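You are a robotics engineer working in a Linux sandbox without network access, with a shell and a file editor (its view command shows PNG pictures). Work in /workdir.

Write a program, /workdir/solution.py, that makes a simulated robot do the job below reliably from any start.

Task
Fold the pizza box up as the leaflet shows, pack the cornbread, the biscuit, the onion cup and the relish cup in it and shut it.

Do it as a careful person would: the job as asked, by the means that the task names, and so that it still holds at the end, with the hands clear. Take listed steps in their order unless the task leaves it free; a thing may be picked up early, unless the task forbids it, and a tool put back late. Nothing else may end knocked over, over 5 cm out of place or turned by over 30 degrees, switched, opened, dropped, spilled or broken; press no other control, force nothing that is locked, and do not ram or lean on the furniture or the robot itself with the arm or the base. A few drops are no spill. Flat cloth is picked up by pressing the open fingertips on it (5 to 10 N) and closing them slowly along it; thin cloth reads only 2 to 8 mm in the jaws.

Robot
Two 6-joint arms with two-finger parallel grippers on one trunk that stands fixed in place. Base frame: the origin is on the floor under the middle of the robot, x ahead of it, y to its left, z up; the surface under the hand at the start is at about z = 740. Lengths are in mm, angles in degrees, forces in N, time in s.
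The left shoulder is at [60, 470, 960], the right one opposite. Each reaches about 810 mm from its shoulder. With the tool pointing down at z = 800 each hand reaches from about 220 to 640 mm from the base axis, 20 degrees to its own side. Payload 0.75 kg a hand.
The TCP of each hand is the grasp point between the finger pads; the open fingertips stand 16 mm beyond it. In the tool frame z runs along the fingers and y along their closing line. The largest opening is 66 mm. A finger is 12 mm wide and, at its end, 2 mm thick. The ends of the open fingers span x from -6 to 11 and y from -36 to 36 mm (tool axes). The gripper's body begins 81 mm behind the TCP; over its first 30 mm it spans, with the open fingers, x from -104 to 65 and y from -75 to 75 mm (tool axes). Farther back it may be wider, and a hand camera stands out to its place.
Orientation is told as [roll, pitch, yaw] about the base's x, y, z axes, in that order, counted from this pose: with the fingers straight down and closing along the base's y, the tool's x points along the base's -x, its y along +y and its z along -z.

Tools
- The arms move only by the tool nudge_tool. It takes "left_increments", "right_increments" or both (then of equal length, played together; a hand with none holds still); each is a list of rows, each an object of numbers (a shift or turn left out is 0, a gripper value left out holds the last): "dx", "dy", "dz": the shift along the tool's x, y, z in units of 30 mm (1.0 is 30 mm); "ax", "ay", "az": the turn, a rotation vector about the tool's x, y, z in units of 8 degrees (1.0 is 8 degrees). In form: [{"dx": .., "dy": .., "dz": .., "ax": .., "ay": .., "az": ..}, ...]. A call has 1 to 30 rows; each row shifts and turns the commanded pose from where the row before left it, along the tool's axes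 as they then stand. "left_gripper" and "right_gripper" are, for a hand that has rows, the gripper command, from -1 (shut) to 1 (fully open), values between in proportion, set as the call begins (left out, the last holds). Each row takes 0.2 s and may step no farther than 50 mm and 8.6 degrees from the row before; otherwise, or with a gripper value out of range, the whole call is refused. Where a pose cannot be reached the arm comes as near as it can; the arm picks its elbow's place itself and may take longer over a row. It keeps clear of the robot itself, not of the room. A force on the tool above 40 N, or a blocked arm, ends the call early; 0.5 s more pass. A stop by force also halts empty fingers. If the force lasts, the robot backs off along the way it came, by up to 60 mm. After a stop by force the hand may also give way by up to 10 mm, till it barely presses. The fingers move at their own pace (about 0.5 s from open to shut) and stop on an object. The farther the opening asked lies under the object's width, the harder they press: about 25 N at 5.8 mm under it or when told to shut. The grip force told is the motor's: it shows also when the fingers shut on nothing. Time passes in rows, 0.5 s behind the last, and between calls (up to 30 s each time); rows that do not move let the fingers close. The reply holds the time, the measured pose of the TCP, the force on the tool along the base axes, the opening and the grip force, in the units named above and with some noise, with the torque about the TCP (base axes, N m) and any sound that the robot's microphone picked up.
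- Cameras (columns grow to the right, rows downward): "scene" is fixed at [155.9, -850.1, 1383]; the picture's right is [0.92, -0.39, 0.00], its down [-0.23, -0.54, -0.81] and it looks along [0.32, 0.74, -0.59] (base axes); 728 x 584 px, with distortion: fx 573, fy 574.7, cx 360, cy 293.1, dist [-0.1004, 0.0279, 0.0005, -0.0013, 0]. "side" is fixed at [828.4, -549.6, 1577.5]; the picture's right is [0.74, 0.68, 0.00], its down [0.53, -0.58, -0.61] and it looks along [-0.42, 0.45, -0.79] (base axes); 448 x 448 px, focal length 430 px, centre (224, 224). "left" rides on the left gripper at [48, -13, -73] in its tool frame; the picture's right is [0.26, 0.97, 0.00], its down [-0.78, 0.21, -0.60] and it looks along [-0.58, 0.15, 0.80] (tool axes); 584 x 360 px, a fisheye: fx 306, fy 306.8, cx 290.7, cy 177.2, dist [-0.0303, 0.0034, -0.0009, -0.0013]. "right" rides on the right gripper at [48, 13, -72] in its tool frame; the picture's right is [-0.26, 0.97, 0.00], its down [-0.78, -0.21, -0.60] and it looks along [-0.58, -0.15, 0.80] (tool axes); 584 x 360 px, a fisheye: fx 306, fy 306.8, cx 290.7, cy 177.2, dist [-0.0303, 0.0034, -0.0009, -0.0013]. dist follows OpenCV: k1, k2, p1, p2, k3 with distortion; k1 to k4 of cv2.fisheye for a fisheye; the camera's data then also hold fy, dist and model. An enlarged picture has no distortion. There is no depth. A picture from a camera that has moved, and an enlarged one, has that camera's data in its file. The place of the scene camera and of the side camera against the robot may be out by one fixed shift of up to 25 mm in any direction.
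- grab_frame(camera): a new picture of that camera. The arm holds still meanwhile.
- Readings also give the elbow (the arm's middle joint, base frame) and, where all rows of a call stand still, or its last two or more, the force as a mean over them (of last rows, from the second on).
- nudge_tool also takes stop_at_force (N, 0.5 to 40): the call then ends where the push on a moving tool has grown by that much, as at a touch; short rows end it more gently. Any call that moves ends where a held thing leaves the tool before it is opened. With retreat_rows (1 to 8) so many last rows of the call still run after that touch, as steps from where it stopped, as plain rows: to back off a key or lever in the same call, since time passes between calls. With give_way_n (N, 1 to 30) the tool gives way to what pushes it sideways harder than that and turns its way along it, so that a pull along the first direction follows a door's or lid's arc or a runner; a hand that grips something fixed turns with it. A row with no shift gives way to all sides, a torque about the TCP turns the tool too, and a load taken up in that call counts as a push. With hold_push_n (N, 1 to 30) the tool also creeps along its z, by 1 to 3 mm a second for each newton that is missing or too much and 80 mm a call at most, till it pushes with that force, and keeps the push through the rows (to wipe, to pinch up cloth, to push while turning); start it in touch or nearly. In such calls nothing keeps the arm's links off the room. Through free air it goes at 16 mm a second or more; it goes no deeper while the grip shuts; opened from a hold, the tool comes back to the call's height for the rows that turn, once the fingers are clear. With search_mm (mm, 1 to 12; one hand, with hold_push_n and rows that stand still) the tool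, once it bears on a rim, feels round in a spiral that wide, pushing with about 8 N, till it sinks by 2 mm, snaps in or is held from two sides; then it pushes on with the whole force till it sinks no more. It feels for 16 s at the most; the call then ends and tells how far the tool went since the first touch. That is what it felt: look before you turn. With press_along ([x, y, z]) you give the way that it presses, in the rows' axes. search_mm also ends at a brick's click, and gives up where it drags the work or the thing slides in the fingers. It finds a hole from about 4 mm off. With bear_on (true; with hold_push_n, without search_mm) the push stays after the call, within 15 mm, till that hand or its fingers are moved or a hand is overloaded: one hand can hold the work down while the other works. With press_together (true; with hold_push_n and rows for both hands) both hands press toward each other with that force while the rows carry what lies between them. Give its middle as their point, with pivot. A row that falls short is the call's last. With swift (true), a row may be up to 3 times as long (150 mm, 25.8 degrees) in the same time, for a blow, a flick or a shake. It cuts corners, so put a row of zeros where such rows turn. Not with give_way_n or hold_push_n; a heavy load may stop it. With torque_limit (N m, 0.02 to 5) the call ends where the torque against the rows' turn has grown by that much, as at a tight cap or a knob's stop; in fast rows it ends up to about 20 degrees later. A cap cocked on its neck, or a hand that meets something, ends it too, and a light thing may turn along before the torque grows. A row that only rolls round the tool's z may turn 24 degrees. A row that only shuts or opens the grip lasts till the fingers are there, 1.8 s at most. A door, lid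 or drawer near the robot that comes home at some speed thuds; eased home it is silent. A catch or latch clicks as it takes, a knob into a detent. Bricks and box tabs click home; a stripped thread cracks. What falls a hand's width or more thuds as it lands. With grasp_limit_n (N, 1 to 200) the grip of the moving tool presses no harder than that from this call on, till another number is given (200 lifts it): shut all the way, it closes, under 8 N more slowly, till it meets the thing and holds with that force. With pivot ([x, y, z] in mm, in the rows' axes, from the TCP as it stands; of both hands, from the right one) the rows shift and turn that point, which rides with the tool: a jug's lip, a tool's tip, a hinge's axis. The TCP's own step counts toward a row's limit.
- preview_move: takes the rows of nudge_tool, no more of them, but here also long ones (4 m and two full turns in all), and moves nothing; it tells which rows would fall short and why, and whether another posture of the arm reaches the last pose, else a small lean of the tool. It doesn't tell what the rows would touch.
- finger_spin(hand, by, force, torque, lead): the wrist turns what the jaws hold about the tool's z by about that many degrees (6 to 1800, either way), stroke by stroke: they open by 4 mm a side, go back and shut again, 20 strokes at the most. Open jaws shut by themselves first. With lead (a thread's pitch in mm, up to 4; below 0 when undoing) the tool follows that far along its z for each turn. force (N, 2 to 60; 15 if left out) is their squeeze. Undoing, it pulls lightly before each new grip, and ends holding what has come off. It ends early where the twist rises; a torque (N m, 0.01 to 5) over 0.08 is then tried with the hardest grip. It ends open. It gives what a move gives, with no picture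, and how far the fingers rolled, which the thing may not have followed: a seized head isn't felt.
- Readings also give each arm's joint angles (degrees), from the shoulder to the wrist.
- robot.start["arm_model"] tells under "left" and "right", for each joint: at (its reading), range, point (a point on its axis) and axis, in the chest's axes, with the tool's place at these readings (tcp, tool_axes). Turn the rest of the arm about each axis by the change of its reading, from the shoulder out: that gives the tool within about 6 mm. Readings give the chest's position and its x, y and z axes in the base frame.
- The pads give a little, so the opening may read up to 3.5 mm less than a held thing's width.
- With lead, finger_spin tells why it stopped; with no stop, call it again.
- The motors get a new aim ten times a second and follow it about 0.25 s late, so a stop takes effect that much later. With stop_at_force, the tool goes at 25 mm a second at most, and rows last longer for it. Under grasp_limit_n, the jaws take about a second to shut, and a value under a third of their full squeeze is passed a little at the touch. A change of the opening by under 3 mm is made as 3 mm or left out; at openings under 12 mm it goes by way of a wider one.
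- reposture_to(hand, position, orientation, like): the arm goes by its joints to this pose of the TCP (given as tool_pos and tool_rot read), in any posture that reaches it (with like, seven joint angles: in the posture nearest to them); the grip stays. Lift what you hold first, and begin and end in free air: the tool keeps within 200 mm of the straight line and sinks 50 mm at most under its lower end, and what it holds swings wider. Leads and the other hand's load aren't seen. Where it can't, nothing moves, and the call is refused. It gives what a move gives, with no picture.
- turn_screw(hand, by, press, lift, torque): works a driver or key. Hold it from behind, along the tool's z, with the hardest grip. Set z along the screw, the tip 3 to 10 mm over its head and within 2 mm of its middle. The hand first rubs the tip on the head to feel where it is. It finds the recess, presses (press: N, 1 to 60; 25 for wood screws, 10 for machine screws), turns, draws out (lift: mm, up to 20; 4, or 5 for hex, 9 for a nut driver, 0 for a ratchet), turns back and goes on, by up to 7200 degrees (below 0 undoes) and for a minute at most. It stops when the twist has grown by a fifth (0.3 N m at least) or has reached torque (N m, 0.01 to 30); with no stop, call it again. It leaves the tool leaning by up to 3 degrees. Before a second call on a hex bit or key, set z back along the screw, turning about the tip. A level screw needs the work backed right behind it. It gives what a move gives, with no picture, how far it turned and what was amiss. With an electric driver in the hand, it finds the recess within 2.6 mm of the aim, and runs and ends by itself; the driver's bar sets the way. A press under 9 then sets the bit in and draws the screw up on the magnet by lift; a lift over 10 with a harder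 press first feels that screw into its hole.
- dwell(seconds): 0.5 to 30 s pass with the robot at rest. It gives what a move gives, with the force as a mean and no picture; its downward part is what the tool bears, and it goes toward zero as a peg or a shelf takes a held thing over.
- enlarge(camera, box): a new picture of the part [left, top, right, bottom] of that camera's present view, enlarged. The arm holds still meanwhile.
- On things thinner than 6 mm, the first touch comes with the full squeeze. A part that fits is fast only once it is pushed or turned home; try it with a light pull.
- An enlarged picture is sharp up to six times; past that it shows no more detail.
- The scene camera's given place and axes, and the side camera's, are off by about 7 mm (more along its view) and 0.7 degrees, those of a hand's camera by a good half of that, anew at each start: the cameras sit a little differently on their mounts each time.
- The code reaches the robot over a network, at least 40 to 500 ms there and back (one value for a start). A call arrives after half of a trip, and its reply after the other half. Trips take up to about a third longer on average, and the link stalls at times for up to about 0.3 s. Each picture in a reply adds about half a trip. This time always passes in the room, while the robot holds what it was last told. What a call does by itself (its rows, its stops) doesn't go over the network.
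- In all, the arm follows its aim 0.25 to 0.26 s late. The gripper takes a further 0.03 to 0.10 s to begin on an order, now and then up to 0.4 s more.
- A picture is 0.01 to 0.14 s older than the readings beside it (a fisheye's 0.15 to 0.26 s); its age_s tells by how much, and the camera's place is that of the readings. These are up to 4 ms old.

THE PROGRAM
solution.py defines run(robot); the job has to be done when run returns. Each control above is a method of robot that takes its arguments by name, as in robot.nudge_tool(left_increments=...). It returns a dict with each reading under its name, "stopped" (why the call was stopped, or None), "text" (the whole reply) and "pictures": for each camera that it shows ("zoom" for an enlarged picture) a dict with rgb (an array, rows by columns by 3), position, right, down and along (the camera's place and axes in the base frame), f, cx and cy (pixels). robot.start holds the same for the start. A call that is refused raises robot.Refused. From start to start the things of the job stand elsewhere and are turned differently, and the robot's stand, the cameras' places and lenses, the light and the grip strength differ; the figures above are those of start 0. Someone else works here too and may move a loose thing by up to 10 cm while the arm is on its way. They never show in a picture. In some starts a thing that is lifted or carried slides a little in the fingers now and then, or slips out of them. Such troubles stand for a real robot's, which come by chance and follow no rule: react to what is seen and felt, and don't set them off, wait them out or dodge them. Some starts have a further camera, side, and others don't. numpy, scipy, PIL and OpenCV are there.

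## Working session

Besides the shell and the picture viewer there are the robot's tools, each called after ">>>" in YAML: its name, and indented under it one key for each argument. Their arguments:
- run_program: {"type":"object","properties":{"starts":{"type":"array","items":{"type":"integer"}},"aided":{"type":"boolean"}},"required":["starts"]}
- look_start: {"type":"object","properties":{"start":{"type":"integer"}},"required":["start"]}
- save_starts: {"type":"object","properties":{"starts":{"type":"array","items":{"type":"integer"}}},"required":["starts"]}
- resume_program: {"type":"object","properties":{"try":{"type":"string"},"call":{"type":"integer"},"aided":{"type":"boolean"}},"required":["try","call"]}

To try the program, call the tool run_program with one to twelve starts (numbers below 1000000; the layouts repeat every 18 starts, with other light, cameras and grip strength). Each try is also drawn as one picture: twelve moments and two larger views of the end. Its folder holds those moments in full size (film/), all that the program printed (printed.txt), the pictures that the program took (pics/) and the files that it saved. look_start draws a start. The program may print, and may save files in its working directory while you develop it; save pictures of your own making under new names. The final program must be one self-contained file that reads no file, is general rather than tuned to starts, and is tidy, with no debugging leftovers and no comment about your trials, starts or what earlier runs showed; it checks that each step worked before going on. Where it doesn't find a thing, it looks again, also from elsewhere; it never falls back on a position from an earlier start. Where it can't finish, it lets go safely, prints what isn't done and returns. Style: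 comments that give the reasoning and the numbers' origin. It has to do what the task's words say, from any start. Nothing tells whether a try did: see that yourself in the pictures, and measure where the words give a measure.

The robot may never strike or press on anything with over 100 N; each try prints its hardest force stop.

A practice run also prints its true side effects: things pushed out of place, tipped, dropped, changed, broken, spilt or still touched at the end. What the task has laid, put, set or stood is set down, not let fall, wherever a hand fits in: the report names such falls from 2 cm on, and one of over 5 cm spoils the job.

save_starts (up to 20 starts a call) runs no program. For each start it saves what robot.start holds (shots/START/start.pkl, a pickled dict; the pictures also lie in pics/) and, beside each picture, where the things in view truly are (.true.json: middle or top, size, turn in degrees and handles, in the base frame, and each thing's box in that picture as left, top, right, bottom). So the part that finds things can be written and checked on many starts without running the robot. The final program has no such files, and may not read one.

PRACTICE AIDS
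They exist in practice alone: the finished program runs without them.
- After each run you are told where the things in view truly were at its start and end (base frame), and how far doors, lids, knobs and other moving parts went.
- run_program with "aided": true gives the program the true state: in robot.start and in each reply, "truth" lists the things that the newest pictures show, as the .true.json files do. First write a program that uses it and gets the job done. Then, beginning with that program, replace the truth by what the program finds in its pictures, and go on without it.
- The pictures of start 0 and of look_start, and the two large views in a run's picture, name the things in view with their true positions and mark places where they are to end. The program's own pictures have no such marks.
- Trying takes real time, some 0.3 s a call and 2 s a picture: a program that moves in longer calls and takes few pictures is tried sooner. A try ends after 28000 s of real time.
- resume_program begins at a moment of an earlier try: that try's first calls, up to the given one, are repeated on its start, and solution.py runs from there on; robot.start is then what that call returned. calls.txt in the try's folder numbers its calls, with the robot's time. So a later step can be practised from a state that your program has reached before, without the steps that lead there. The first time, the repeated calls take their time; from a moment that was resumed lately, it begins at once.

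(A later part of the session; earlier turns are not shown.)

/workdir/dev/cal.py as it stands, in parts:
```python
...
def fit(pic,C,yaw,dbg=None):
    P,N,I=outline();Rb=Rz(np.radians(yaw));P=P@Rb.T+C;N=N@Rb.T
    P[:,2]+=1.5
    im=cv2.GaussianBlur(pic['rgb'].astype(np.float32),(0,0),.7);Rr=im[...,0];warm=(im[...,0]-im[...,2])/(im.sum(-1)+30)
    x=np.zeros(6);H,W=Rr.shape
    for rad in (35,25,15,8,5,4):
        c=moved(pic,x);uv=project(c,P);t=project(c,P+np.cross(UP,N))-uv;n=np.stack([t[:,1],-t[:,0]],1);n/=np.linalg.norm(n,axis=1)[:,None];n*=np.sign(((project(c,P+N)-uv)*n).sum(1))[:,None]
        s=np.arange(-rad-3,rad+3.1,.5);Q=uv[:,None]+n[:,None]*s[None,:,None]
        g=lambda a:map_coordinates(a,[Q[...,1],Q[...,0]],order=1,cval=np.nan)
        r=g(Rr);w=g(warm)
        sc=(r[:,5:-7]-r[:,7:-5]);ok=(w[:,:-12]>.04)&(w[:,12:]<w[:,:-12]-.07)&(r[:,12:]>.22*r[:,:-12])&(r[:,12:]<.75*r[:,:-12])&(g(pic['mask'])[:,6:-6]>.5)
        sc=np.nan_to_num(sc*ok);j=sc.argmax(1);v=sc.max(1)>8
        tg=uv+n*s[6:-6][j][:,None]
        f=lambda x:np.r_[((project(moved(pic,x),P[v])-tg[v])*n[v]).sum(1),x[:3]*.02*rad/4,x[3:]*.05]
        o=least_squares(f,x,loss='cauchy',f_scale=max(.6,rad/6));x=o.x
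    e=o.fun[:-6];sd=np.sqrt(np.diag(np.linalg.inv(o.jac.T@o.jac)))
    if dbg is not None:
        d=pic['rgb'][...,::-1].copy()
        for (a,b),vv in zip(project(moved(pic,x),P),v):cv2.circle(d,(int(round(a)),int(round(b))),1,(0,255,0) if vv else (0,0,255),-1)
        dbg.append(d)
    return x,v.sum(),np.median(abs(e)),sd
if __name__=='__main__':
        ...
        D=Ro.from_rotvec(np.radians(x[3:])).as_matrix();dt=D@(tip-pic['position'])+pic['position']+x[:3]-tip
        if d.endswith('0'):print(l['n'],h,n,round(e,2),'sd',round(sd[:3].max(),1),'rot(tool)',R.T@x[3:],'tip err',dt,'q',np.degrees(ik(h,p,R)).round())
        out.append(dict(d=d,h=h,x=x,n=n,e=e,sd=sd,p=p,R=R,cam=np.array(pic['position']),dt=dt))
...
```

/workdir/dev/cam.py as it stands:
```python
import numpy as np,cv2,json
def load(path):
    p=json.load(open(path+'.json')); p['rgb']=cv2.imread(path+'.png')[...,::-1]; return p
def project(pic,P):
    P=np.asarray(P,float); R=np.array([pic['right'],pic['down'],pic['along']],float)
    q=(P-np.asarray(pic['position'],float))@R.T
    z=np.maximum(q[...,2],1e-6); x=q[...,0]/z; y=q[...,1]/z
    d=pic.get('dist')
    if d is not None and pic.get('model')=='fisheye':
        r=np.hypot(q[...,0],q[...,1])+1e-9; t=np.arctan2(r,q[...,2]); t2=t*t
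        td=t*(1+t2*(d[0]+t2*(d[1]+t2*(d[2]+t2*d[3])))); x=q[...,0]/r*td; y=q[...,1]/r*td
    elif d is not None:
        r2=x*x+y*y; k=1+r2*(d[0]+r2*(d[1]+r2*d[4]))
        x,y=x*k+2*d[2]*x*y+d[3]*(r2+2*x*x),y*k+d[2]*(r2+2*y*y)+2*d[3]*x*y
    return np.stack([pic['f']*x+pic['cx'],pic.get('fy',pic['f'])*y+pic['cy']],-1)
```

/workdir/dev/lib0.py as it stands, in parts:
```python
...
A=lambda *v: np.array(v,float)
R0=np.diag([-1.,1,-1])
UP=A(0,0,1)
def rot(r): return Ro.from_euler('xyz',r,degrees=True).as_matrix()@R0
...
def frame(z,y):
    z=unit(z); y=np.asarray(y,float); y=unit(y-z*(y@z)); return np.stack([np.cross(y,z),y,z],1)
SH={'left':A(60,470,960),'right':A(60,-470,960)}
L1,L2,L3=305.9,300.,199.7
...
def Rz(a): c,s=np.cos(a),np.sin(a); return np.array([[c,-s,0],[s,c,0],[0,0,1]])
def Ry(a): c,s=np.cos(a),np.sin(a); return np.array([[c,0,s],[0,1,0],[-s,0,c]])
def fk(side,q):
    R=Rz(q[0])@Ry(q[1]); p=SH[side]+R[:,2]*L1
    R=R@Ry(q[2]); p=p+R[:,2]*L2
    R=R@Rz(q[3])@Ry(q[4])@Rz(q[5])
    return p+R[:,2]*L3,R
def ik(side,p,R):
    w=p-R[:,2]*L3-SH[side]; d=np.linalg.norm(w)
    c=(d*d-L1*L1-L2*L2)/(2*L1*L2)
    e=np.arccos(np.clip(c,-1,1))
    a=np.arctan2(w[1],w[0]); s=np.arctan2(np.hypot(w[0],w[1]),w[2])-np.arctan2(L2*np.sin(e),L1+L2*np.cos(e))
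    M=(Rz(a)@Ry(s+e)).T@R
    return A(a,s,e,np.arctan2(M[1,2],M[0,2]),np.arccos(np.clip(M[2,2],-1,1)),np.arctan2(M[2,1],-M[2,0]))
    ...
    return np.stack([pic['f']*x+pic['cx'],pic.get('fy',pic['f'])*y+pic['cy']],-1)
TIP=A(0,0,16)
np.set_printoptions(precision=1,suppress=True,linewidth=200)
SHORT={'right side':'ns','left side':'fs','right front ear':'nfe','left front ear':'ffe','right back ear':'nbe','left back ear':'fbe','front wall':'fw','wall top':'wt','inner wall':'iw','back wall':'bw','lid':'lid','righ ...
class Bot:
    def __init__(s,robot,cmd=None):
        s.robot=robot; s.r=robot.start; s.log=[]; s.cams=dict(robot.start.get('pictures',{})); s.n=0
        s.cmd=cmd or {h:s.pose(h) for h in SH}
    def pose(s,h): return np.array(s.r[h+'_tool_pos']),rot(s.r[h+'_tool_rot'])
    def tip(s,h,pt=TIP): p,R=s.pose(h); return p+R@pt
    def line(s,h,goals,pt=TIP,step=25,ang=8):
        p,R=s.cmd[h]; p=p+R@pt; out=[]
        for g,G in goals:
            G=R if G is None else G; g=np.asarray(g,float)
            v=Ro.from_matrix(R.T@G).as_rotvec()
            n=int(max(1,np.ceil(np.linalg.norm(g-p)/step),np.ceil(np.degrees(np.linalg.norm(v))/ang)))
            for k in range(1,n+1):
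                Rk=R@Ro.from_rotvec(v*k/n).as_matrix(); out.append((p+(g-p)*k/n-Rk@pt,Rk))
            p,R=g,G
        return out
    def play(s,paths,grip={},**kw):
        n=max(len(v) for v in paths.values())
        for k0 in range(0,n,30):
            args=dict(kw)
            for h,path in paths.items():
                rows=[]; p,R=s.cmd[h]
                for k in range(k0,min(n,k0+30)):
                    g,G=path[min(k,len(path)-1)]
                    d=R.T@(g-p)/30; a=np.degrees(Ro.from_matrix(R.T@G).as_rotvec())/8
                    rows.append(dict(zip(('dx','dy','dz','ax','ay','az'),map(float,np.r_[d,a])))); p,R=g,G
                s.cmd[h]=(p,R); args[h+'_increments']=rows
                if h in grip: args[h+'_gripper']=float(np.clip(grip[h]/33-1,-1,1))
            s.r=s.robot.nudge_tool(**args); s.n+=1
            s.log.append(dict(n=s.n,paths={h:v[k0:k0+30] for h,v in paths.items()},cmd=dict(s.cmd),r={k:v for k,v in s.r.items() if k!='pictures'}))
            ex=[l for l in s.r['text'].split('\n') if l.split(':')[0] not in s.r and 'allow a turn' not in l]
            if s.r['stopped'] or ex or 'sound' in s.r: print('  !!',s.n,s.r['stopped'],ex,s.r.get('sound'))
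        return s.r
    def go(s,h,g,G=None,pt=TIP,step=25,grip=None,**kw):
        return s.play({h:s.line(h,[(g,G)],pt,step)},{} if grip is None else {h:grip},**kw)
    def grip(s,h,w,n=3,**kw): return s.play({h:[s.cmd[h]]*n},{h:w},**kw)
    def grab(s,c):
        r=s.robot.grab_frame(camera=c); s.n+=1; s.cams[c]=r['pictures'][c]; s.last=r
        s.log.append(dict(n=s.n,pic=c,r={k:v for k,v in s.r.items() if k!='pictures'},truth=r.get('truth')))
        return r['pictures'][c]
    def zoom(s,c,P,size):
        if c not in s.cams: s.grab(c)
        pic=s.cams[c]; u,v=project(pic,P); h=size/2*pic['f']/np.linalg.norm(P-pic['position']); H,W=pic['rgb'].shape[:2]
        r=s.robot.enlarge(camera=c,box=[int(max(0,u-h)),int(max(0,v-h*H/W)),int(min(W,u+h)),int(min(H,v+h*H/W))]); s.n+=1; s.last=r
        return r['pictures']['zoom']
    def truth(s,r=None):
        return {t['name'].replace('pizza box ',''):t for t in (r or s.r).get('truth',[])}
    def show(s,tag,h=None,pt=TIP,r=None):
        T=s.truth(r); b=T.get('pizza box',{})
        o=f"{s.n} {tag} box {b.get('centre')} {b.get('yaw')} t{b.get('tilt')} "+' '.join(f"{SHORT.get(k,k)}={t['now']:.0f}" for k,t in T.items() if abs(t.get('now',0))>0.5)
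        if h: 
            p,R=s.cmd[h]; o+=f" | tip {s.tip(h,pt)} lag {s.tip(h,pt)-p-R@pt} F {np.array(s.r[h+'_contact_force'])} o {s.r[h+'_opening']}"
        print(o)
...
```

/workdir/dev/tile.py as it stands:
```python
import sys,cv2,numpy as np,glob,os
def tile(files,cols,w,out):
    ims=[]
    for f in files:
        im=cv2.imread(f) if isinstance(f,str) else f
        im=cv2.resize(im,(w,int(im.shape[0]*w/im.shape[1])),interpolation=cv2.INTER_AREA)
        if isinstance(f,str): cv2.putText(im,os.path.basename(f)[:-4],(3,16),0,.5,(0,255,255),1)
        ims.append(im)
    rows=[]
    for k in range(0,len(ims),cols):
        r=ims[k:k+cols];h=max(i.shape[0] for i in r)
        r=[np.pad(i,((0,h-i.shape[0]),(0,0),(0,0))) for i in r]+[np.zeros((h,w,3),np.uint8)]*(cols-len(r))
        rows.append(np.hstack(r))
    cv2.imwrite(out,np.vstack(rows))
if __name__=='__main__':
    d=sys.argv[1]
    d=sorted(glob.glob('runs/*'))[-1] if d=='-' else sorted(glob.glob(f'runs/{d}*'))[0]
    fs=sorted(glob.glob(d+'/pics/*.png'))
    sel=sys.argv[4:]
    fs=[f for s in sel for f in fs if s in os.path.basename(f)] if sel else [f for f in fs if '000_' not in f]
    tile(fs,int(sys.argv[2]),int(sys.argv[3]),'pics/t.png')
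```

```bash
cd /workdir; python3 - <<'E'
s=open('dev/cal.py').read()
s=s.replace("tg=uv+n*s[6:-6][j][:,None]","jj=np.clip(j,1,sc.shape[1]-2);ii=np.arange(len(j));g0=np.nan_to_num(r[:,5:-7]-r[:,7:-5]);a,b_,c_=g0[ii,jj-1],g0[ii,jj],g0[ii,jj+1];sub=np.clip(.25*(c_-a)/(2*b_-a-c_+1e-6),-.5,.5);tg=uv+n*(s[6:-6][jj]+sub)[:,None]")
s=s.replace("return x,v.sum(),np.median(abs(e)),sd","pic['obs']=(P[v],tg[v],n[v],I[v],N[v]);pic['H']=o.jac.T@o.jac\n    return x,v.sum(),np.median(abs(e)),sd")
s=s.replace("dt=dt))","dt=dt,pic={k:v for k,v in pic.items() if k not in('rgb','mask')},r=l['r']))").replace("if d.endswith('0'):print","if 0:print")
open('dev/cal.py','w').write(s)
E
python3 dev/cal.py >/dev/null; cat > dev/cal2.py <<'E'
import sys;sys.path.insert(0,'dev')
from cal import *
D=pickle.load(open('dev/cal.pkl','rb'))
def axes(side,q):
    R=Rz(q[0]);ax=[UP,R[:,1]];pt=[SH[side],SH[side]];R=R@Ry(q[1]);p=SH[side]+R[:,2]*L1;ax.append(R[:,1]);pt.append(p);el=p
    R=R@Ry(q[2]);p=p+R[:,2]*L2;ax.append(R[:,2]);pt.append(p);R=R@Rz(q[3]);ax.append(R[:,1]);pt.append(p);R=R@Ry(q[4]);ax.append(R[:,2]);pt.append(p);R=R@Rz(q[5])
    ms=[(1,.8,(SH[side]+el)/2),(2,.75,(el+p)/2),(5,.8,p+R@A(-6,0,100))]
    tau=np.array([sum(m*9.81e-3*ax[j]@np.cross(c-pt[j],-UP) for k,m,c in ms if k>=j) for j in range(6)])
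    return np.array(ax),np.array(pt),tau
if __name__=='__main__':
 for model in (['j','c'],['j','c','b'],['j','c','g'],['j','c','s'],['j','c','s','g']):
  print(model)
  for d in sorted({o['d'] for o in D}):
    for h in SH:
        O=[o for o in D if o['d']==d and o['h']==h and o['e']<.2 and o['n']>60]
        Ms=[];ys=[];Ws=[]
        for o in O:
            ax,pt,tau=axes(h,ik(h,o['p'],o['R']));J=np.vstack([np.cross(ax,o['cam']-pt).T*np.pi/180,ax.T])
            B={'j':(J,np.ones(6)*1.),'c':(np.kron(np.eye(2),o['R']),A(3,3,3,.5,.5,.5)),'b':(np.eye(6)[:,:3],np.ones(3)*3),'g':(J*tau,np.ones(6)),'s':(J*np.tanh(tau/.05),np.ones(6))}
            Ms.append(np.hstack([B[k][0] for k in model]));pr=np.hstack([B[k][1] for k in model]);ys.append(o['x']);Ws.append(np.linalg.cholesky(np.linalg.inv(np.linalg.inv(o['pic']['H'])*.25+np.diag([.25]*3+[.01]*3))).T)
        M=np.vstack([w@m for w,m in zip(Ws,Ms)]+[np.diag(1/pr)]);y=np.hstack([w@v for w,v in zip(Ws,ys)]+[pr*0])
        x=np.linalg.lstsq(M,y,rcond=None)[0];res=np.array([v-m@x for m,v in zip(Ms,ys)])
        print(d[-1],h[0],len(O),'chi %.2f'%np.sqrt(np.mean((M@x-y)**2)),'rms',np.sqrt((res**2).mean(0)),*([x] if len(model)!=3 else []))
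E
python3 dev/cal2.py
```

```text
['j', 'c']
0 l 11 chi 1.19 rms [2.8 1.7 1.9 0.3 0.2 0.4] [-0.8  0.4 -0.9  2.2  0.7 -1.7  1.5 -1.6 -4.9 -0.2 -0.1 -0.4]
0 r 12 chi 0.95 rms [1.2 0.9 1.1 0.1 0.3 0.1] [ 0.4 -0.3  0.3 -0.8 -0.7 -0.8 -5.   4.   2.7 -0.   0.1 -0.3]
1 l 11 chi 1.36 rms [1.  1.2 0.8 0.1 0.3 0.2] [ 1.3 -1.1  1.1 -4.2 -1.   0.8  6.8  0.3 -3.1 -0.1 -0.4  0.2]
1 r 4 chi 1.72 rms [2.1 1.1 1.5 0.1 0.3 0.2] [ 0.3  0.8 -0.9 -1.9  2.2 -1.3 -5.1 -6.   0.9 -0.1  0.1 -0.2]
2 l 11 chi 0.92 rms [1.2 0.9 0.9 0.1 0.3 0.1] [ 0.4 -0.4  1.  -1.4 -1.4 -1.2 -1.4 -0.3 -2.  -0.3 -0.  -0.3]
2 r 13 chi 1.35 rms [1.1 1.9 1.3 0.2 0.2 0.2] [-0.3 -0.5  0.9  1.3 -1.9 -0.4 -5.1  1.2  5.8  0.4  0.2 -0.2]
['j', 'c', 'b']
0 l 11 chi 0.98 rms [2.7 1.6 1.9 0.3 0.2 0.4]
0 r 12 chi 0.79 rms [1.1 0.6 1.  0.1 0.2 0.1]
1 l 11 chi 1.03 rms [1.  0.8 0.9 0.1 0.3 0.1]
1 r 4 chi 0.97 rms [1.1 0.5 0.7 0.1 0.3 0.1]
2 l 11 chi 0.85 rms [1.3 0.8 0.8 0.1 0.3 0.1]
2 r 13 chi 0.92 rms [1.  1.4 0.8 0.2 0.2 0.2]
['j', 'c', 'g']
0 l 11 chi 1.12 rms [2.8 1.6 2.  0.3 0.2 0.4]
0 r 12 chi 0.80 rms [1.2 1.  1.  0.1 0.2 0.1]
1 l 11 chi 1.27 rms [1.  1.2 0.7 0.2 0.3 0.2]
1 r 4 chi 1.42 rms [2.  0.8 1.3 0.1 0.3 0.1]
2 l 11 chi 0.81 rms [1.3 0.9 0.8 0.1 0.3 0.1]
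2 r 13 chi 1.07 rms [1.  1.9 0.8 0.3 0.2 0.2]
['j', 'c', 's']
0 l 11 chi 1.06 rms [2.8 1.6 1.9 0.3 0.2 0.4]
0 r 12 chi 0.88 rms [1.2 0.7 1.  0.1 0.2 0.1]
1 l 11 chi 1.28 rms [1.  1.2 0.8 0.1 0.3 0.2]
1 r 4 chi 1.41 rms [2.2 1.  1.6 0.2 0.4 0.2]
2 l 11 chi 0.80 rms [1.2 0.9 0.8 0.1 0.3 0.1]
2 r 13 chi 1.24 rms [1.1 1.7 1.  0.3 0.2 0.2]
['j', 'c', 's', 'g']
0 l 11 chi 1.01 rms [2.7 1.6 1.9 0.3 0.2 0.4] [-0.8  0.  -0.2  2.2  0.8 -1.8  1.5 -1.6 -4.9 -0.2 -0.1 -0.4  0.   0.  -0.2  0.1  0.1  0.4 -0.   0.  -0.1 -0.2 -0.1  0. ]
0 r 12 chi 0.74 rms [1.2 0.9 0.9 0.1 0.2 0.1] [ 0.4 -0.3  0.5 -0.9 -0.7 -0.8 -5.2  3.6  2.6 -0.   0.  -0.3 -0.  -0.3  0.5  0.1  0.1 -0.3  0.   0.1 -0.2 -0.3 -0.2 -0. ]
1 l 11 chi 1.21 rms [1.  1.1 0.7 0.1 0.3 0.2] [ 1.3 -0.7  0.2 -4.2 -1.   0.9  6.7  0.4 -3.1 -0.1 -0.4  0.2  0.  -0.7  0.2  0.   0.  -0.3  0.   0.   0.2 -0.2 -0.4 -0. ]
1 r 4 chi 1.24 rms [2.1 0.7 1.5 0.1 0.4 0.2] [ 0.4  0.6 -0.2 -1.7  2.2 -1.4 -2.7 -5.8  1.5 -0.1  0.5 -0.2 -0.   0.6 -0.2  0.1 -0.1  1.2  0.  -0.  -0.3 -1.2  0.2  0.1]
2 l 11 chi 0.75 rms [1.2 0.9 0.8 0.1 0.3 0.1] [ 0.4 -0.3  0.4 -1.4 -1.3 -1.2 -1.3 -0.3 -2.3 -0.3 -0.  -0.3 -0.  -0.3  0.4  0.  -0.1  0.3  0.   0.   0.1 -0.1 -0.3  0. ]
2 r 13 chi 0.95 rms [1.  1.7 0.6 0.2 0.2 0.2] [-0.2 -0.6  0.8  1.3 -2.1 -0.3 -5.4  0.7  5.5  0.3  0.1 -0.1  0.  -0.6  0.8  0.2  0.  -0.6  0.   0.1 -0.1 -0.7 -0.2 -0. ]
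```

```bash
cd /workdir
cat > /tmp/t.py <<'E'
import sys;sys.path.insert(0,'dev')
from cal2 import *
np.set_printoptions(precision=2)
for d in sorted(glob.glob('runs/005*')):
    log=pickle.load(open(d+'/log.pkl','rb'))
    for h in SH:
        X=[];Y=[];T=[];Y0=[]
        for l,l2 in zip(log,log[1:]):
            if 'paths' in l and h in l['paths'] and len(l['paths'][h])>3 and 'paths' in l2 and h in l2['paths'] and len(l2['paths'][h])==1:
                qs=np.degrees([ik(h,*p) for p in l['paths'][h]]);f=lambda l:np.degrees(ik(h,np.array(l['r'][h+'_tool_pos']),rot(l['r'][h+'_tool_rot'])))
                X.append(qs[-1]-qs[-3]);Y.append(f(l2)-qs[-1]);Y0.append(f(l)-qs[-1]);T.append(axes(h,np.radians(qs[-1]))[2])
        X,Y,T,Y0=map(np.array,(X,Y,T,Y0))
        o=[]
        for j in range(6):
            m=abs(X[:,j])>1.2;M=np.c_[np.sign(X[m,j]),np.ones(m.sum())];c=np.linalg.lstsq(M,Y[m,j],rcond=None)[0];o.append('%.2f %+.2f (%.2f)'%(*c,np.std(M@c-Y[m,j])))
        print(d[-1],h[0],' | '.join(o),np.std(Y-Y0,0))
        if d[-1]=='0' and h=='right': print(np.c_[X[:,1:3],Y[:,1:3],T[:,1:3]])
E
python3 /tmp/t.py
```

```text
0 l -0.15 -0.01 (0.11) | -0.65 +0.65 (0.41) | -0.05 -0.50 (0.75) | -0.21 +0.21 (0.25) | 0.07 +0.53 (0.40) | -0.35 +0.04 (0.36) [0.03 0.14 0.31 0.19 0.17 0.08]
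0 r 0.03 +0.08 (0.16) | -0.45 +0.21 (0.35) | -0.41 +0.26 (0.31) | 0.07 +0.71 (0.60) | -0.07 -0.01 (0.27) | -0.01 -0.36 (0.59) [0.04 0.07 0.13 0.18 0.16 0.11]
[[ -4.94   8.31   1.19  -0.66   7.54   3.03]
 [  5.87  -9.25  -0.02   0.56   7.06   3.05]
 [  9.11 -10.88  -0.26   0.29   7.57   2.92]
 [ -3.1    1.79   0.11  -0.03   4.53   2.94]
 [ -1.17   6.62   0.47   0.15   4.04   2.97]
 [  5.56  -5.46  -0.19   0.4    5.15   2.71]
 [ -0.98  -1.35   0.43   0.83   5.07   3.2 ]
 [  7.81  -9.75  -0.67   1.48   6.71   2.97]
 [  1.86   1.97  -0.32  -0.16   2.94   2.83]
 [  4.36  -3.36   0.27   0.79   3.65   2.68]
 [ 11.05 -13.17  -0.57   0.6    5.79   2.83]
 [ 10.53 -15.16  -0.16   0.43   7.33   3.11]
 [  0.52  -1.39  -0.28   0.61   7.65   3.41]
 [ -1.05   1.76   0.96  -0.05   6.59   3.15]]
1 l -0.15 +0.05 (0.11) | -0.69 +0.72 (0.15) | -0.57 -0.42 (0.17) | -0.16 +0.50 (0.30) | -0.16 +0.51 (0.22) | -0.33 -0.34 (0.35) [0.02 0.11 0.13 0.24 0.18 0.14]
1 r -0.09 -0.01 (0.12) | -0.47 +0.09 (0.18) | -0.43 +0.28 (0.32) | 0.04 +0.64 (0.71) | -0.13 -0.04 (0.33) | -0.26 -0.47 (0.72) [0.05 0.13 0.2  0.2  0.22 0.16]
2 l -0.08 +0.08 (0.10) | -0.71 +0.86 (0.14) | -0.44 -0.39 (0.23) | -0.21 +0.86 (0.28) | -0.03 +0.45 (0.19) | -0.06 -0.29 (0.40) [0.02 0.1  0.2  0.26 0.18 0.17]
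2 r -0.09 -0.00 (0.15) | -0.61 +0.17 (0.31) | -0.56 +0.29 (0.39) | 0.15 +0.84 (0.69) | -0.06 -0.21 (0.32) | -0.09 -0.64 (0.66) [0.03 0.1  0.16 0.23 0.16 0.21]
```

```bash
cd /workdir; cat > /tmp/t.py <<'E'
import sys;sys.path.insert(0,'dev')
from cal2 import *
np.set_printoptions(precision=2)
for d in sorted(glob.glob('runs/005*')):
    log=pickle.load(open(d+'/log.pkl','rb'));s=pickle.load(open(f'shots/{d[-1]}/start.pkl','rb'))
    for h in SH:
        p0,Rs=np.array(s[h+'_tool_pos']),rot(s[h+'_tool_rot'])
        L=[l for l in log if 'paths' in l and h in l['paths']]
        def f(x):
            D=Ro.from_rotvec(np.radians(x[3:6])).as_matrix();fr=np.radians(np.abs(x[6:12]));sg=np.radians(np.r_[0,x[12:16],0]);st=None;res=[]
            for l in L:
                for p,R in l['paths'][h]:
                    q=ik(h,p0+x[:3]+D@(p-p0),D@R);st=q if st is None else np.clip(st,q-fr,q+fr)
                if len(l['paths'][h])==1: res.append(np.degrees(ik(h,np.array(l['r'][h+'_tool_pos']),rot(l['r'][h+'_tool_rot']))-st-sg*axes(h,q)[2]))
            return np.array(res).ravel()
        o=least_squares(f,np.r_[np.zeros(6),np.ones(6)*.3,np.zeros(4)],diff_step=None,x_scale=np.r_[5,5,5,np.ones(13)*.3],max_nfev=8)
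        x=o.x;D=Ro.from_rotvec(np.radians(x[3:6])).as_matrix()
        print(d[-1],h[0],'dp',x[:3],'R0',Ro.from_matrix(D@Rs@R0).as_euler('xyz',degrees=True),'fr',abs(x[6:12]),'sag',x[12:],'res',o.fun.reshape(-1,6).std(0))
        print('      start dq',np.degrees(ik(h,p0,Rs)-ik(h,p0+x[:3],D@Rs)),axes(h,ik(h,p0,Rs))[2])
E
python3 /tmp/t.py
```

```text
0 l dp [ 0.77 -2.54  6.34] R0 [-0.16  0.31  0.  ] fr [0.16 0.9  0.4  0.32 0.17 0.3 ] sag [ 0.08  0.43 -0.97 -0.76] res [0.12 0.18 0.26 0.23 0.18 0.28]
      start dq [ 0.03  0.37  0.71  0.33 -0.    0.13] [ 0.    5.64  3.47 -0.03  0.02  0.  ]
0 r dp [-1.11  0.45  9.52] R0 [ 0.06 -0.17  0.46] fr [0.02 0.51 0.46 0.06 0.1  0.24] sag [0.17 0.19 0.94 0.43] res [0.16 0.23 0.28 0.12 0.2  0.27]
      start dq [-0.2   1.05  0.26  0.11  0.12 -0.04] [ 0.    6.31  3.47  0.04  0.01 -0.  ]
1 l dp [ 1.23 -2.65  3.16] R0 [0.35 0.26 0.02] fr [0.14 0.7  0.59 0.06 0.1  0.3 ] sag [0.06 0.31 0.38 0.56] res [0.14 0.14 0.15 0.13 0.2  0.21]
      start dq [ 0.26  0.03  0.58 -0.12  0.25  0.48] [ 0.    4.9   3.47 -0.03  0.02  0.  ]
1 r dp [ 0.52  1.13 11.46] R0 [ 0.09 -0.29  0.29] fr [0.14 0.65 0.55 0.26 0.09 0.33] sag [0.16 0.16 0.48 1.12] res [0.12 0.18 0.27 0.19 0.2  0.21]
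      start dq [-0.11  1.1   0.35  0.21  0.16 -0.13] [ 0.    7.41  3.47  0.04  0.01 -0.  ]
2 l dp [ 1.71 -1.03  7.41] R0 [0.33 0.09 0.05] fr [0.08 0.83 0.56 0.   0.08 0.11] sag [0.13 0.18 1.09 0.25] res [0.15 0.14 0.25 0.2  0.23 0.22]
      start dq [ 0.2   0.51  0.76 -0.35 -0.2   0.29] [ 0.    5.4   3.45 -0.02  0.02  0.  ]
2 r dp [-0.78  0.07  8.54] R0 [-0.04  0.04  0.52] fr [0.19 0.63 0.61 0.17 0.03 0.33] sag [0.13 0.12 0.32 0.68] res [0.17 0.28 0.4  0.15 0.36 0.16]
      start dq [-0.08  1.1  -0.2   0.01  0.4   0.03] [ 0.    7.39  3.45  0.04  0.01 -0.  ]
```

```bash
cd /workdir
python3 - <<'E'
s=open('dev/lib0.py').read()
s=s.replace("TIP=A(0,0,16)",'''def sag(side,q):
    R=Rz(q[0]);ax=[UP,R[:,1]];pt=[SH[side],SH[side]];R=R@Ry(q[1]);p=SH[side]+R[:,2]*L1;ax.append(R[:,1]);pt.append(p);el=p
    R=R@Ry(q[2]);p=p+R[:,2]*L2;ax.append(R[:,2]);pt.append(p);R=R@Rz(q[3]);ax.append(R[:,1]);pt.append(p);R=R@Ry(q[4]);ax.append(R[:,2]);pt.append(p);R=R@Rz(q[5])
    ms=[(1,.8,(SH[side]+el)/2),(2,.75,(el+p)/2),(5,.8,p+R@A(-6,0,100))]
    tau=np.array([sum(m*9.81e-3*ax[j]@np.cross(c-pt[j],-UP) for k,m,c in ms if k>=j) for j in range(6)])
    return np.radians(tau*[0,.12,.17,.5,.5,0])
FRIC=np.radians([.12,.65,.5,.12,.1,.25])
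OFF={'left':np.radians([-0.8,0.4,-0.9,2.2,0.7,-1.7]),'right':np.radians([0.4,-0.3,0.3,-0.8,-0.7,-0.8])}
TIP=A(2,0,16)
def FING(sg,w=66): return A(2,sg*(w/2+1),16)''')
s=s.replace("s.cmd=cmd or {h:s.pose(h) for h in SH}\n    def pose(s,h): return np.array(s.r[h+'_tool_pos']),rot(s.r[h+'_tool_rot'])",
"""s.cmd={h:fk(h,s.q(h)-sag(h,s.q(h))) for h in SH}; s.want={h:s.pose(h) for h in SH}; s.lead={h:np.zeros(6) for h in SH}
    def q(s,h): return ik(h,np.array(s.r[h+'_tool_pos']),rot(s.r[h+'_tool_rot']))
    def pose(s,h): return fk(h,s.q(h)+OFF[h])
    def aim(s,h,g,G):
        q=ik(h,g,G); dq=q-ik(h,*s.want[h]); s.want[h]=(g,G)
        if q[2]<.15 or q[1]>1.40 or q[4]>2.18 or q[4]<.1 or abs(q[5])>3: print('  LIMIT',h,np.degrees(q))
        s.lead[h]=np.clip(s.lead[h]+dq*4,-FRIC,FRIC)
        return fk(h,q-OFF[h]-sag(h,q)+s.lead[h])
    def box(s):
        t=s.truth()['pizza box']; s.C=np.r_[t['centre'][:2],752.]; s.B=Rz(np.radians(t['yaw']+180)); return lambda *p: s.C+s.B@A(*p)""")
s=s.replace("p,R=s.cmd[h]; p=p+R@pt; out=[]","p,R=s.want[h]; p=p+R@pt; out=[]").replace("ang=8","ang=6")
s=s.replace("g,G=path[min(k,len(path)-1)]","g,G=s.aim(h,*path[min(k,len(path)-1)])")
s=s.replace("{h:[s.cmd[h]]*n}","{h:[s.want[h]]*n}").replace("p,R=s.cmd[h]; o+=f\" | tip {s.tip(h,pt)}","p,R=s.want[h]; o+=f\" | tip {(s.tip(h,pt)-s.C)@s.B}")
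s=s.replace("'left lid wing':'fwg'","'left lid wing':'fwg','lid flap':'lf'")
open('dev/lib0.py','w').write(s)
E
cat > dev/e2.py <<'E'
def main(b):
    W=b.box()
    RL=frame(A(0,-.6,-1),A(1,0,0))
    b.go('right',W(-160,-40,150),frame(A(.6,0,-1),A(1,0,0)),FING(-1))
    b.go('left',W(-10,70,50),RL)
    b.go('left',W(-10,70,10),step=10); b.show('l','left')
    b.go('left',W(-10,70,-4),step=4); b.show('l','left')
    f=FING(-1)
    b.go('right',W(-154,-40,15),pt=f);b.show('r','right',f)
    b.go('right',W(-154,-40,-3),pt=f,step=4);b.show('r','right',f)
    b.grab('right')
    for x in (-149,-145,-142,-139,-136):
        b.go('right',W(x,-40,-2),pt=f,step=2);b.show('r','right',f)
    b.grab('right');b.zoom('scene',W(-120,-20,20),250)
    for a in (5,10,20,30,45,60):
        r=44
        b.go('right',W(-91.5-r*np.cos(np.radians(a)),-40,r*np.sin(np.radians(a))),pt=f,step=3);b.show(a,'right',f)
    b.grab('right');b.zoom('scene',W(-120,-20,20),250)
    for a in (45,30,20,10):
        b.go('right',W(-91.5-r*np.cos(np.radians(a)),-40,r*np.sin(np.radians(a))),pt=f,step=3);b.show(a,'right',f)
    b.r=b.robot.dwell(seconds=10);b.show('10s')
    b.zoom('scene',W(-120,-20,20),400)
E
cat dev/lib0.py dev/e2.py > solution.py
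cat > dev/p.sh <<'E'
d=$(ls -d /workdir/runs/* | tail -1); grep -v '^$' $d/printed.txt
E
```

```text
(no output)
```

>>> run_program:
  starts: [0]
  aided: true

```text
start 0: the program ran to its end; ended at 44 s after 28 calls; force stops 0; side effects: pz box is still touched; picture: runs/006_start0/film.png
truly, at the start (base frame, mm): pizza box middle [452.0, -150.0, 753.0], turned -179.0 degrees; cornbread middle [334.0, 158.0, 770.0], turned -68.0 degrees; pizza box inside top [452.0, -151.0, 755.0], turned -179.0 degrees; biscuit middle [406.0, 170.0, 769.0], turned 103.0 degrees; onion cup middle [490.0, 164.0, 766.0], turned 91.0 degrees; relish cup middle [569.0, 165.0, 766.0], turned 91.0 degrees; sheet pan middle [435.0, 220.0, 757.0], turned 126.0 degrees; pizza box right side middle [334.0, -151.0, 753.0], turned to 0.0 degrees (shut 90.0, open 0.0); pizza box right front ear middle [333.0, -29.0, 753.0], turned to -0.0 degrees (shut 90.0, open 0.0); black packing board middle [453.0, -171.0, 746.0], turned -89.0 degrees; pizza box front wall middle [451.0, -26.0, 753.0], turned to -0.0 degrees (shut 90.0, open 0.0); pizza box right back ear middle [336.0, -274.0, 753.0], turned to 0.0 degrees (shut 90.0, open 0.0); pizza box inner wall middle [450.0, 33.0, 753.0], turned to 0.0 degrees (shut 90.0, open 0.0); pizza box wall top middle [451.0, 3.0, 753.0], turned to -0.0 degrees (shut 90.0, open 0.0); pizza box back wall middle [454.0, -273.0, 753.0], turned to -0.0 degrees (shut 90.0, open 0.0); pizza box left side middle [570.0, -148.0, 753.0], turned to 0.0 degrees (shut 90.0, open 0.0)
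truly, at the end (base frame, mm): pizza box middle [456.0, -157.0, 753.0], turned -180.0 degrees; cornbread middle [334.0, 158.0, 770.0], turned -68.0 degrees; pizza box inside top [456.0, -159.0, 755.0], turned -180.0 degrees; biscuit middle [406.0, 170.0, 769.0], turned 103.0 degrees; onion cup middle [490.0, 164.0, 766.0], turned 91.0 degrees; relish cup middle [569.0, 165.0, 766.0], turned 91.0 degrees; pizza box front wall middle [456.0, -34.0, 753.0], turned to 0.0 degrees (shut 90.0, open 0.0); pizza box wall top middle [455.0, -4.0, 753.0], turned to -0.0 degrees (shut 90.0, open 0.0); black packing board middle [453.0, -172.0, 746.0], turned -89.0 degrees; pizza box inner wall middle [455.0, 26.0, 753.0], turned to -0.0 degrees (shut 90.0, open 0.0); pizza box right front ear middle [338.0, -35.0, 753.0], turned to 0.0 degrees (shut 90.0, open 0.0); pizza box right side middle [338.0, -158.0, 753.0], turned to 0.0 degrees (shut 90.0, open 0.0); pizza box left front ear middle [574.0, -34.0, 753.0], turned to 0.0 degrees (shut 90.0, open 0.0); pizza box left side middle [574.0, -156.0, 753.0], turned to 0.0 degrees (shut 90.0, open 0.0); pizza box right back ear middle [339.0, -280.0, 753.0], turned to 0.0 degrees (shut 90.0, open 0.0); pizza box back wall middle [457.0, -280.0, 753.0], turned to -0.0 degrees (shut 90.0, open 0.0)
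truly, parts that move: pizza box right side turns from 90 (shut) to 0 (open) degrees: 0 at the start, 0 to 0 on the way, 0 at the end; pizza box right front ear turns from 90 (shut) to 0 (open) degrees: -0 at the start, -0 to -0 on the way, 0 at the end; pizza box front wall turns from 90 (shut) to 0 (open) degrees: -0 at the start, -0 to -0 on the way, 0 at the end; pizza box right back ear turns from 90 (shut) to 0 (open) degrees: 0 at the start, 0 to 0 on the way, 0 at the end; pizza box inner wall turns from 90 (shut) to 0 (open) degrees: 0 at the start, 0 to 0 on the way, -0 at the end; pizza box wall top turns from 90 (shut) to 0 (open) degrees: -0 at the start, -0 to -0 on the way, -0 at the end; pizza box back wall turns from 90 (shut) to 0 (open) degrees: -0 at the start, -0 to -0 on the way, -0 at the end; pizza box left side turns from 90 (shut) to 0 (open) degrees: 0 at the start, 0 to 0 on the way, 0 at the end
```

```bash
cd /workdir; sh dev/p.sh; python3 dev/tile.py - 3 450
```

```text
  LIMIT right [ 61.3  10.9 110.5 -36.8  48.9 173.6]
3 l box [453.0, -151.0, 753.0] -180.0 t0  | tip [-12.   72.5   8.5] lag [-2.1  2.5 -1.5] F [-10.3  12.4   4.8] o 65.9
4 l box [456.0, -156.0, 753.0] -180.0 t0  | tip [-7.7 66.   8.2] lag [ 2.4 -4.  12.2] F [-10.1  12.4  10.2] o 66.0
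  LIMIT right [ 61.1  13.4 112.4 -39.3  45.3 177.2]
  LIMIT right [  60.9   16.3  114.   -42.4   41.8 -178.7]
  LIMIT right [  60.8   19.6  115.2  -46.1   38.5 -174. ]
5 r box [456.0, -156.0, 753.0] -180.0 t0  | tip [-159.7  -40.   136.1] lag [ -5.7  -0.1 121.1] F [-0.6  1.5  2. ] o 66.0
6 r box [456.0, -156.0, 753.0] -180.0 t0  | tip [-158.2  -40.8  125.4] lag [ -4.2  -0.9 128.4] F [-0.6  2.6  3. ] o 66.0
8 r box [456.0, -156.0, 753.0] -180.0 t0  | tip [-154.1  -39.9  125. ] lag [ -5.1  -0.  127. ] F [-4.8 -6.  -1. ] o 66.0
9 r box [456.0, -156.0, 753.0] -180.0 t0  | tip [-148.2  -41.1  124.9] lag [ -3.2  -1.1 126.9] F [-4.9 -5.7  0. ] o 66.0
10 r box [456.0, -156.0, 753.0] -180.0 t0  | tip [-145.8  -40.4  125.4] lag [ -3.8  -0.5 127.4] F [-3.8 -5.7 -0.2] o 66.0
11 r box [456.0, -156.0, 753.0] -180.0 t0  | tip [-143.2  -39.5  126.2] lag [ -4.2   0.4 128.2] F [-4.5 -5.9 -0.7] o 66.0
12 r box [456.0, -156.0, 753.0] -180.0 t0  | tip [-140.2  -39.4  125.7] lag [ -4.2   0.6 127.7] F [-4.9 -6.4 -0.6] o 66.0
15 5 box [456.0, -157.0, 753.0] -180.0 t0  | tip [-136.6  -37.   132.3] lag [ -1.3   3.  128.5] F [-1.4  0.1 -5. ] o 66.0
16 10 box [456.0, -157.0, 753.0] -180.0 t0  | tip [-136.1  -36.9  136.8] lag [ -1.3   3.1 129.2] F [-1.2 -0.7 -5.4] o 66.0
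17 20 box [456.0, -157.0, 753.0] -180.0 t0  | tip [-134.6  -36.5  143.6] lag [ -1.8   3.5 128.5] F [-1.6 -0.3 -5.6] o 66.0
18 30 box [456.0, -157.0, 753.0] -180.0 t0  | tip [-130.9  -37.5  150.8] lag [ -1.4   2.5 128.8] F [-0.5  0.7 -5.1] o 66.0
19 45 box [456.0, -157.0, 753.0] -180.0 t0  | tip [-123.6  -37.1  159.7] lag [ -1.1   2.9 128.5] F [-0.9  0.1 -4.7] o 66.0
20 60 box [456.0, -157.0, 753.0] -180.0 t0  | tip [-115.1  -36.8  168.7] lag [ -1.7   3.2 130.6] F [-1.6 -1.8 -3.5] o 66.0
23 45 box [456.0, -157.0, 753.0] -180.0 t0  | tip [-126.5  -42.   155.4] lag [ -3.9  -2.1 124.2] F [3.3 4.2 0.7] o 66.0
24 30 box [456.0, -157.0, 753.0] -180.0 t0  | tip [-133.6  -42.3  147.6] lag [ -3.9  -2.4 125.6] F [3.5 3.2 1.2] o 66.0
25 20 box [456.0, -157.0, 753.0] -180.0 t0  | tip [-136.7  -43.5  142.2] lag [ -3.8  -3.6 127.2] F [2.9 2.9 2.1] o 66.0
26 10 box [456.0, -157.0, 753.0] -180.0 t0  | tip [-138.5  -42.8  136.7] lag [ -3.6  -2.8 129.1] F [1.5 0.7 3.9] o 66.0
26 10s box [456.0, -157.0, 753.0] -180.0 t0 
```

View /workdir/pics/t.png

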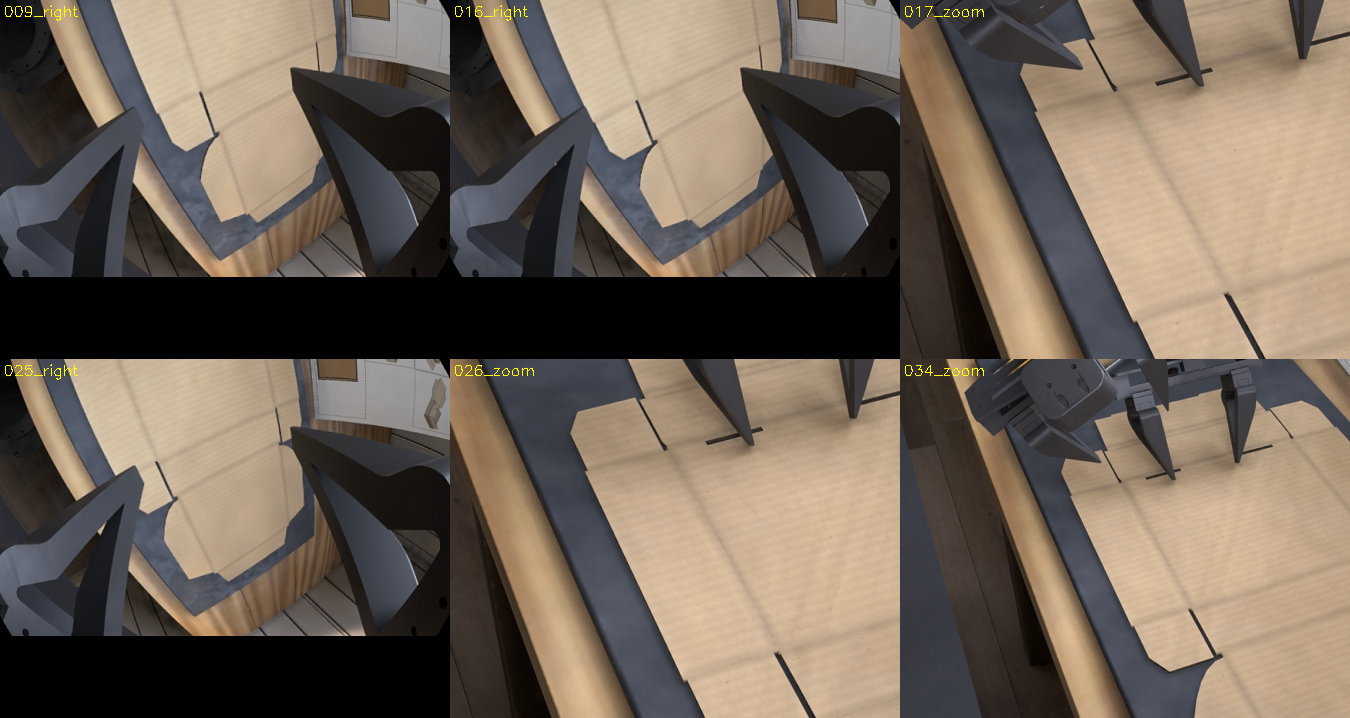

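```bash
cd /workdir; python3 - <<'E'
import pickle
log=pickle.load(open('runs/006_start0/log.pkl','rb'))
print([l for l in log[4]['r']['text'].split('\n') if 'hand' in l], set(log[4]['r'])-set(log[0]['r']))
s=open('dev/lib0.py').read()
s=s.replace("if l.split(':')[0] not in s.r and 'allow a turn' not in l]","if not l.startswith(('clock','left_','right_','chest')) and 'allow a turn' not in l]")
open('dev/lib0.py','w').write(s)
s=open('dev/e2.py').read()
s=s.replace("frame(A(.6,0,-1),A(1,0,0)),FING(-1)","frame(A(.6,0,-1),A(-1,0,0)),FING(1)").replace("f=FING(-1)","f=FING(1);W=b.box()").replace("-40","-60").replace("70,10)","70,12)").replace("70,-4)","70,-2)")
open('dev/e2.py','w').write(s)
E
cat dev/lib0.py dev/e2.py > solution.py
```

```text
['right hand out of reach, approached as far as the arm can: row 1 (row 1: joint 6 at its end (1 is at the shoulder); short by 10.0 mm and 1.0 degrees)'] {'right hand out of reach, approached as far as the arm can'}
```

>>> run_program:
  starts: [0]
  aided: true

```text
start 0: the program ran to its end; ended at 45 s after 28 calls; force stops 0; side effects: pz box is still touched; picture: runs/007_start0/film.png
truly, at the start (base frame, mm): pizza box middle [452.0, -150.0, 753.0], turned -179.0 degrees; cornbread middle [334.0, 158.0, 770.0], turned -68.0 degrees; pizza box inside top [452.0, -151.0, 755.0], turned -179.0 degrees; biscuit middle [406.0, 170.0, 769.0], turned 103.0 degrees; onion cup middle [490.0, 164.0, 766.0], turned 91.0 degrees; relish cup middle [569.0, 165.0, 766.0], turned 91.0 degrees; sheet pan middle [435.0, 220.0, 757.0], turned 126.0 degrees; pizza box right side middle [334.0, -151.0, 753.0], turned to 0.0 degrees (shut 90.0, open 0.0); pizza box right front ear middle [333.0, -29.0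, 753.0], turned to -0.0 degrees (shut 90.0, open 0.0); black packing board middle [453.0, -171.0, 746.0], turned -89.0 degrees; pizza box front wall middle [451.0, -26.0, 753.0], turned to -0.0 degrees (shut 90.0, open 0.0); pizza box right back ear middle [336.0, -274.0, 753.0], turned to 0.0 degrees (shut 90.0, open 0.0); pizza box inner wall middle [450.0, 33.0, 753.0], turned to 0.0 degrees (shut 90.0, open 0.0); pizza box wall top middle [451.0, 3.0, 753.0], turned to -0.0 degrees (shut 90.0, open 0.0); pizza box back wall middle [454.0, -273.0, 753.0], turned to -0.0 degrees (shut 90.0, open 0.0); pizza box left side middle [570.0, -148.0, 753.0], turned to 0.0 degrees (shut 90.0, open 0.0)
truly, at the end (base frame, mm): pizza box middle [461.0, -155.0, 753.0], turned -177.0 degrees; cornbread middle [334.0, 158.0, 770.0], turned -68.0 degrees; pizza box inside top [461.0, -157.0, 755.0], turned -177.0 degrees; biscuit middle [406.0, 170.0, 769.0], turned 103.0 degrees; onion cup middle [490.0, 164.0, 766.0], turned 91.0 degrees; relish cup middle [569.0, 165.0, 766.0], turned 91.0 degrees; pizza box front wall middle [455.0, -32.0, 753.0], turned to 0.0 degrees (shut 90.0, open 0.0); pizza box right side middle [343.0, -161.0, 753.0], turned to 0.0 degrees (shut 90.0, open 0.0); pizza box right back ear middle [350.0, -284.0, 753.0], turned to 0.0 degrees (shut 90.0, open 0.0); pizza box wall top middle [453.0, -2.0, 753.0], turned to -0.0 degrees (shut 90.0, open 0.0); black packing board middle [453.0, -171.0, 746.0], turned -89.0 degrees; pizza box inner wall middle [452.0, 27.0, 753.0], turned to -0.0 degrees (shut 90.0, open 0.0); pizza box right front ear middle [337.0, -39.0, 753.0], turned to 0.0 degrees (shut 90.0, open 0.0); pizza box left front ear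 middle [573.0, -26.0, 753.0], turned to 0.0 degrees (shut 90.0, open 0.0); pizza box back wall middle [468.0, -278.0, 753.0], turned to -0.0 degrees (shut 90.0, open 0.0); pizza box left side middle [579.0, -149.0, 753.0], turned to 0.0 degrees (shut 90.0, open 0.0)
truly, parts that move: pizza box right side turns from 90 (shut) to 0 (open) degrees: 0 at the start, 0 to 0 on the way, 0 at the end; pizza box right front ear turns from 90 (shut) to 0 (open) degrees: -0 at the start, -0 to -0 on the way, 0 at the end; pizza box front wall turns from 90 (shut) to 0 (open) degrees: -0 at the start, -0 to -0 on the way, 0 at the end; pizza box right back ear turns from 90 (shut) to 0 (open) degrees: 0 at the start, 0 to 0 on the way, 0 at the end; pizza box inner wall turns from 90 (shut) to 0 (open) degrees: 0 at the start, 0 to 0 on the way, -0 at the end; pizza box wall top turns from 90 (shut) to 0 (open) degrees: -0 at the start, -0 to -0 on the way, -0 at the end; pizza box back wall turns from 90 (shut) to 0 (open) degrees: -0 at the start, -0 to -0 on the way, -0 at the end; pizza box left side turns from 90 (shut) to 0 (open) degrees: 0 at the start, 0 to 0 on the way, 0 at the end
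```

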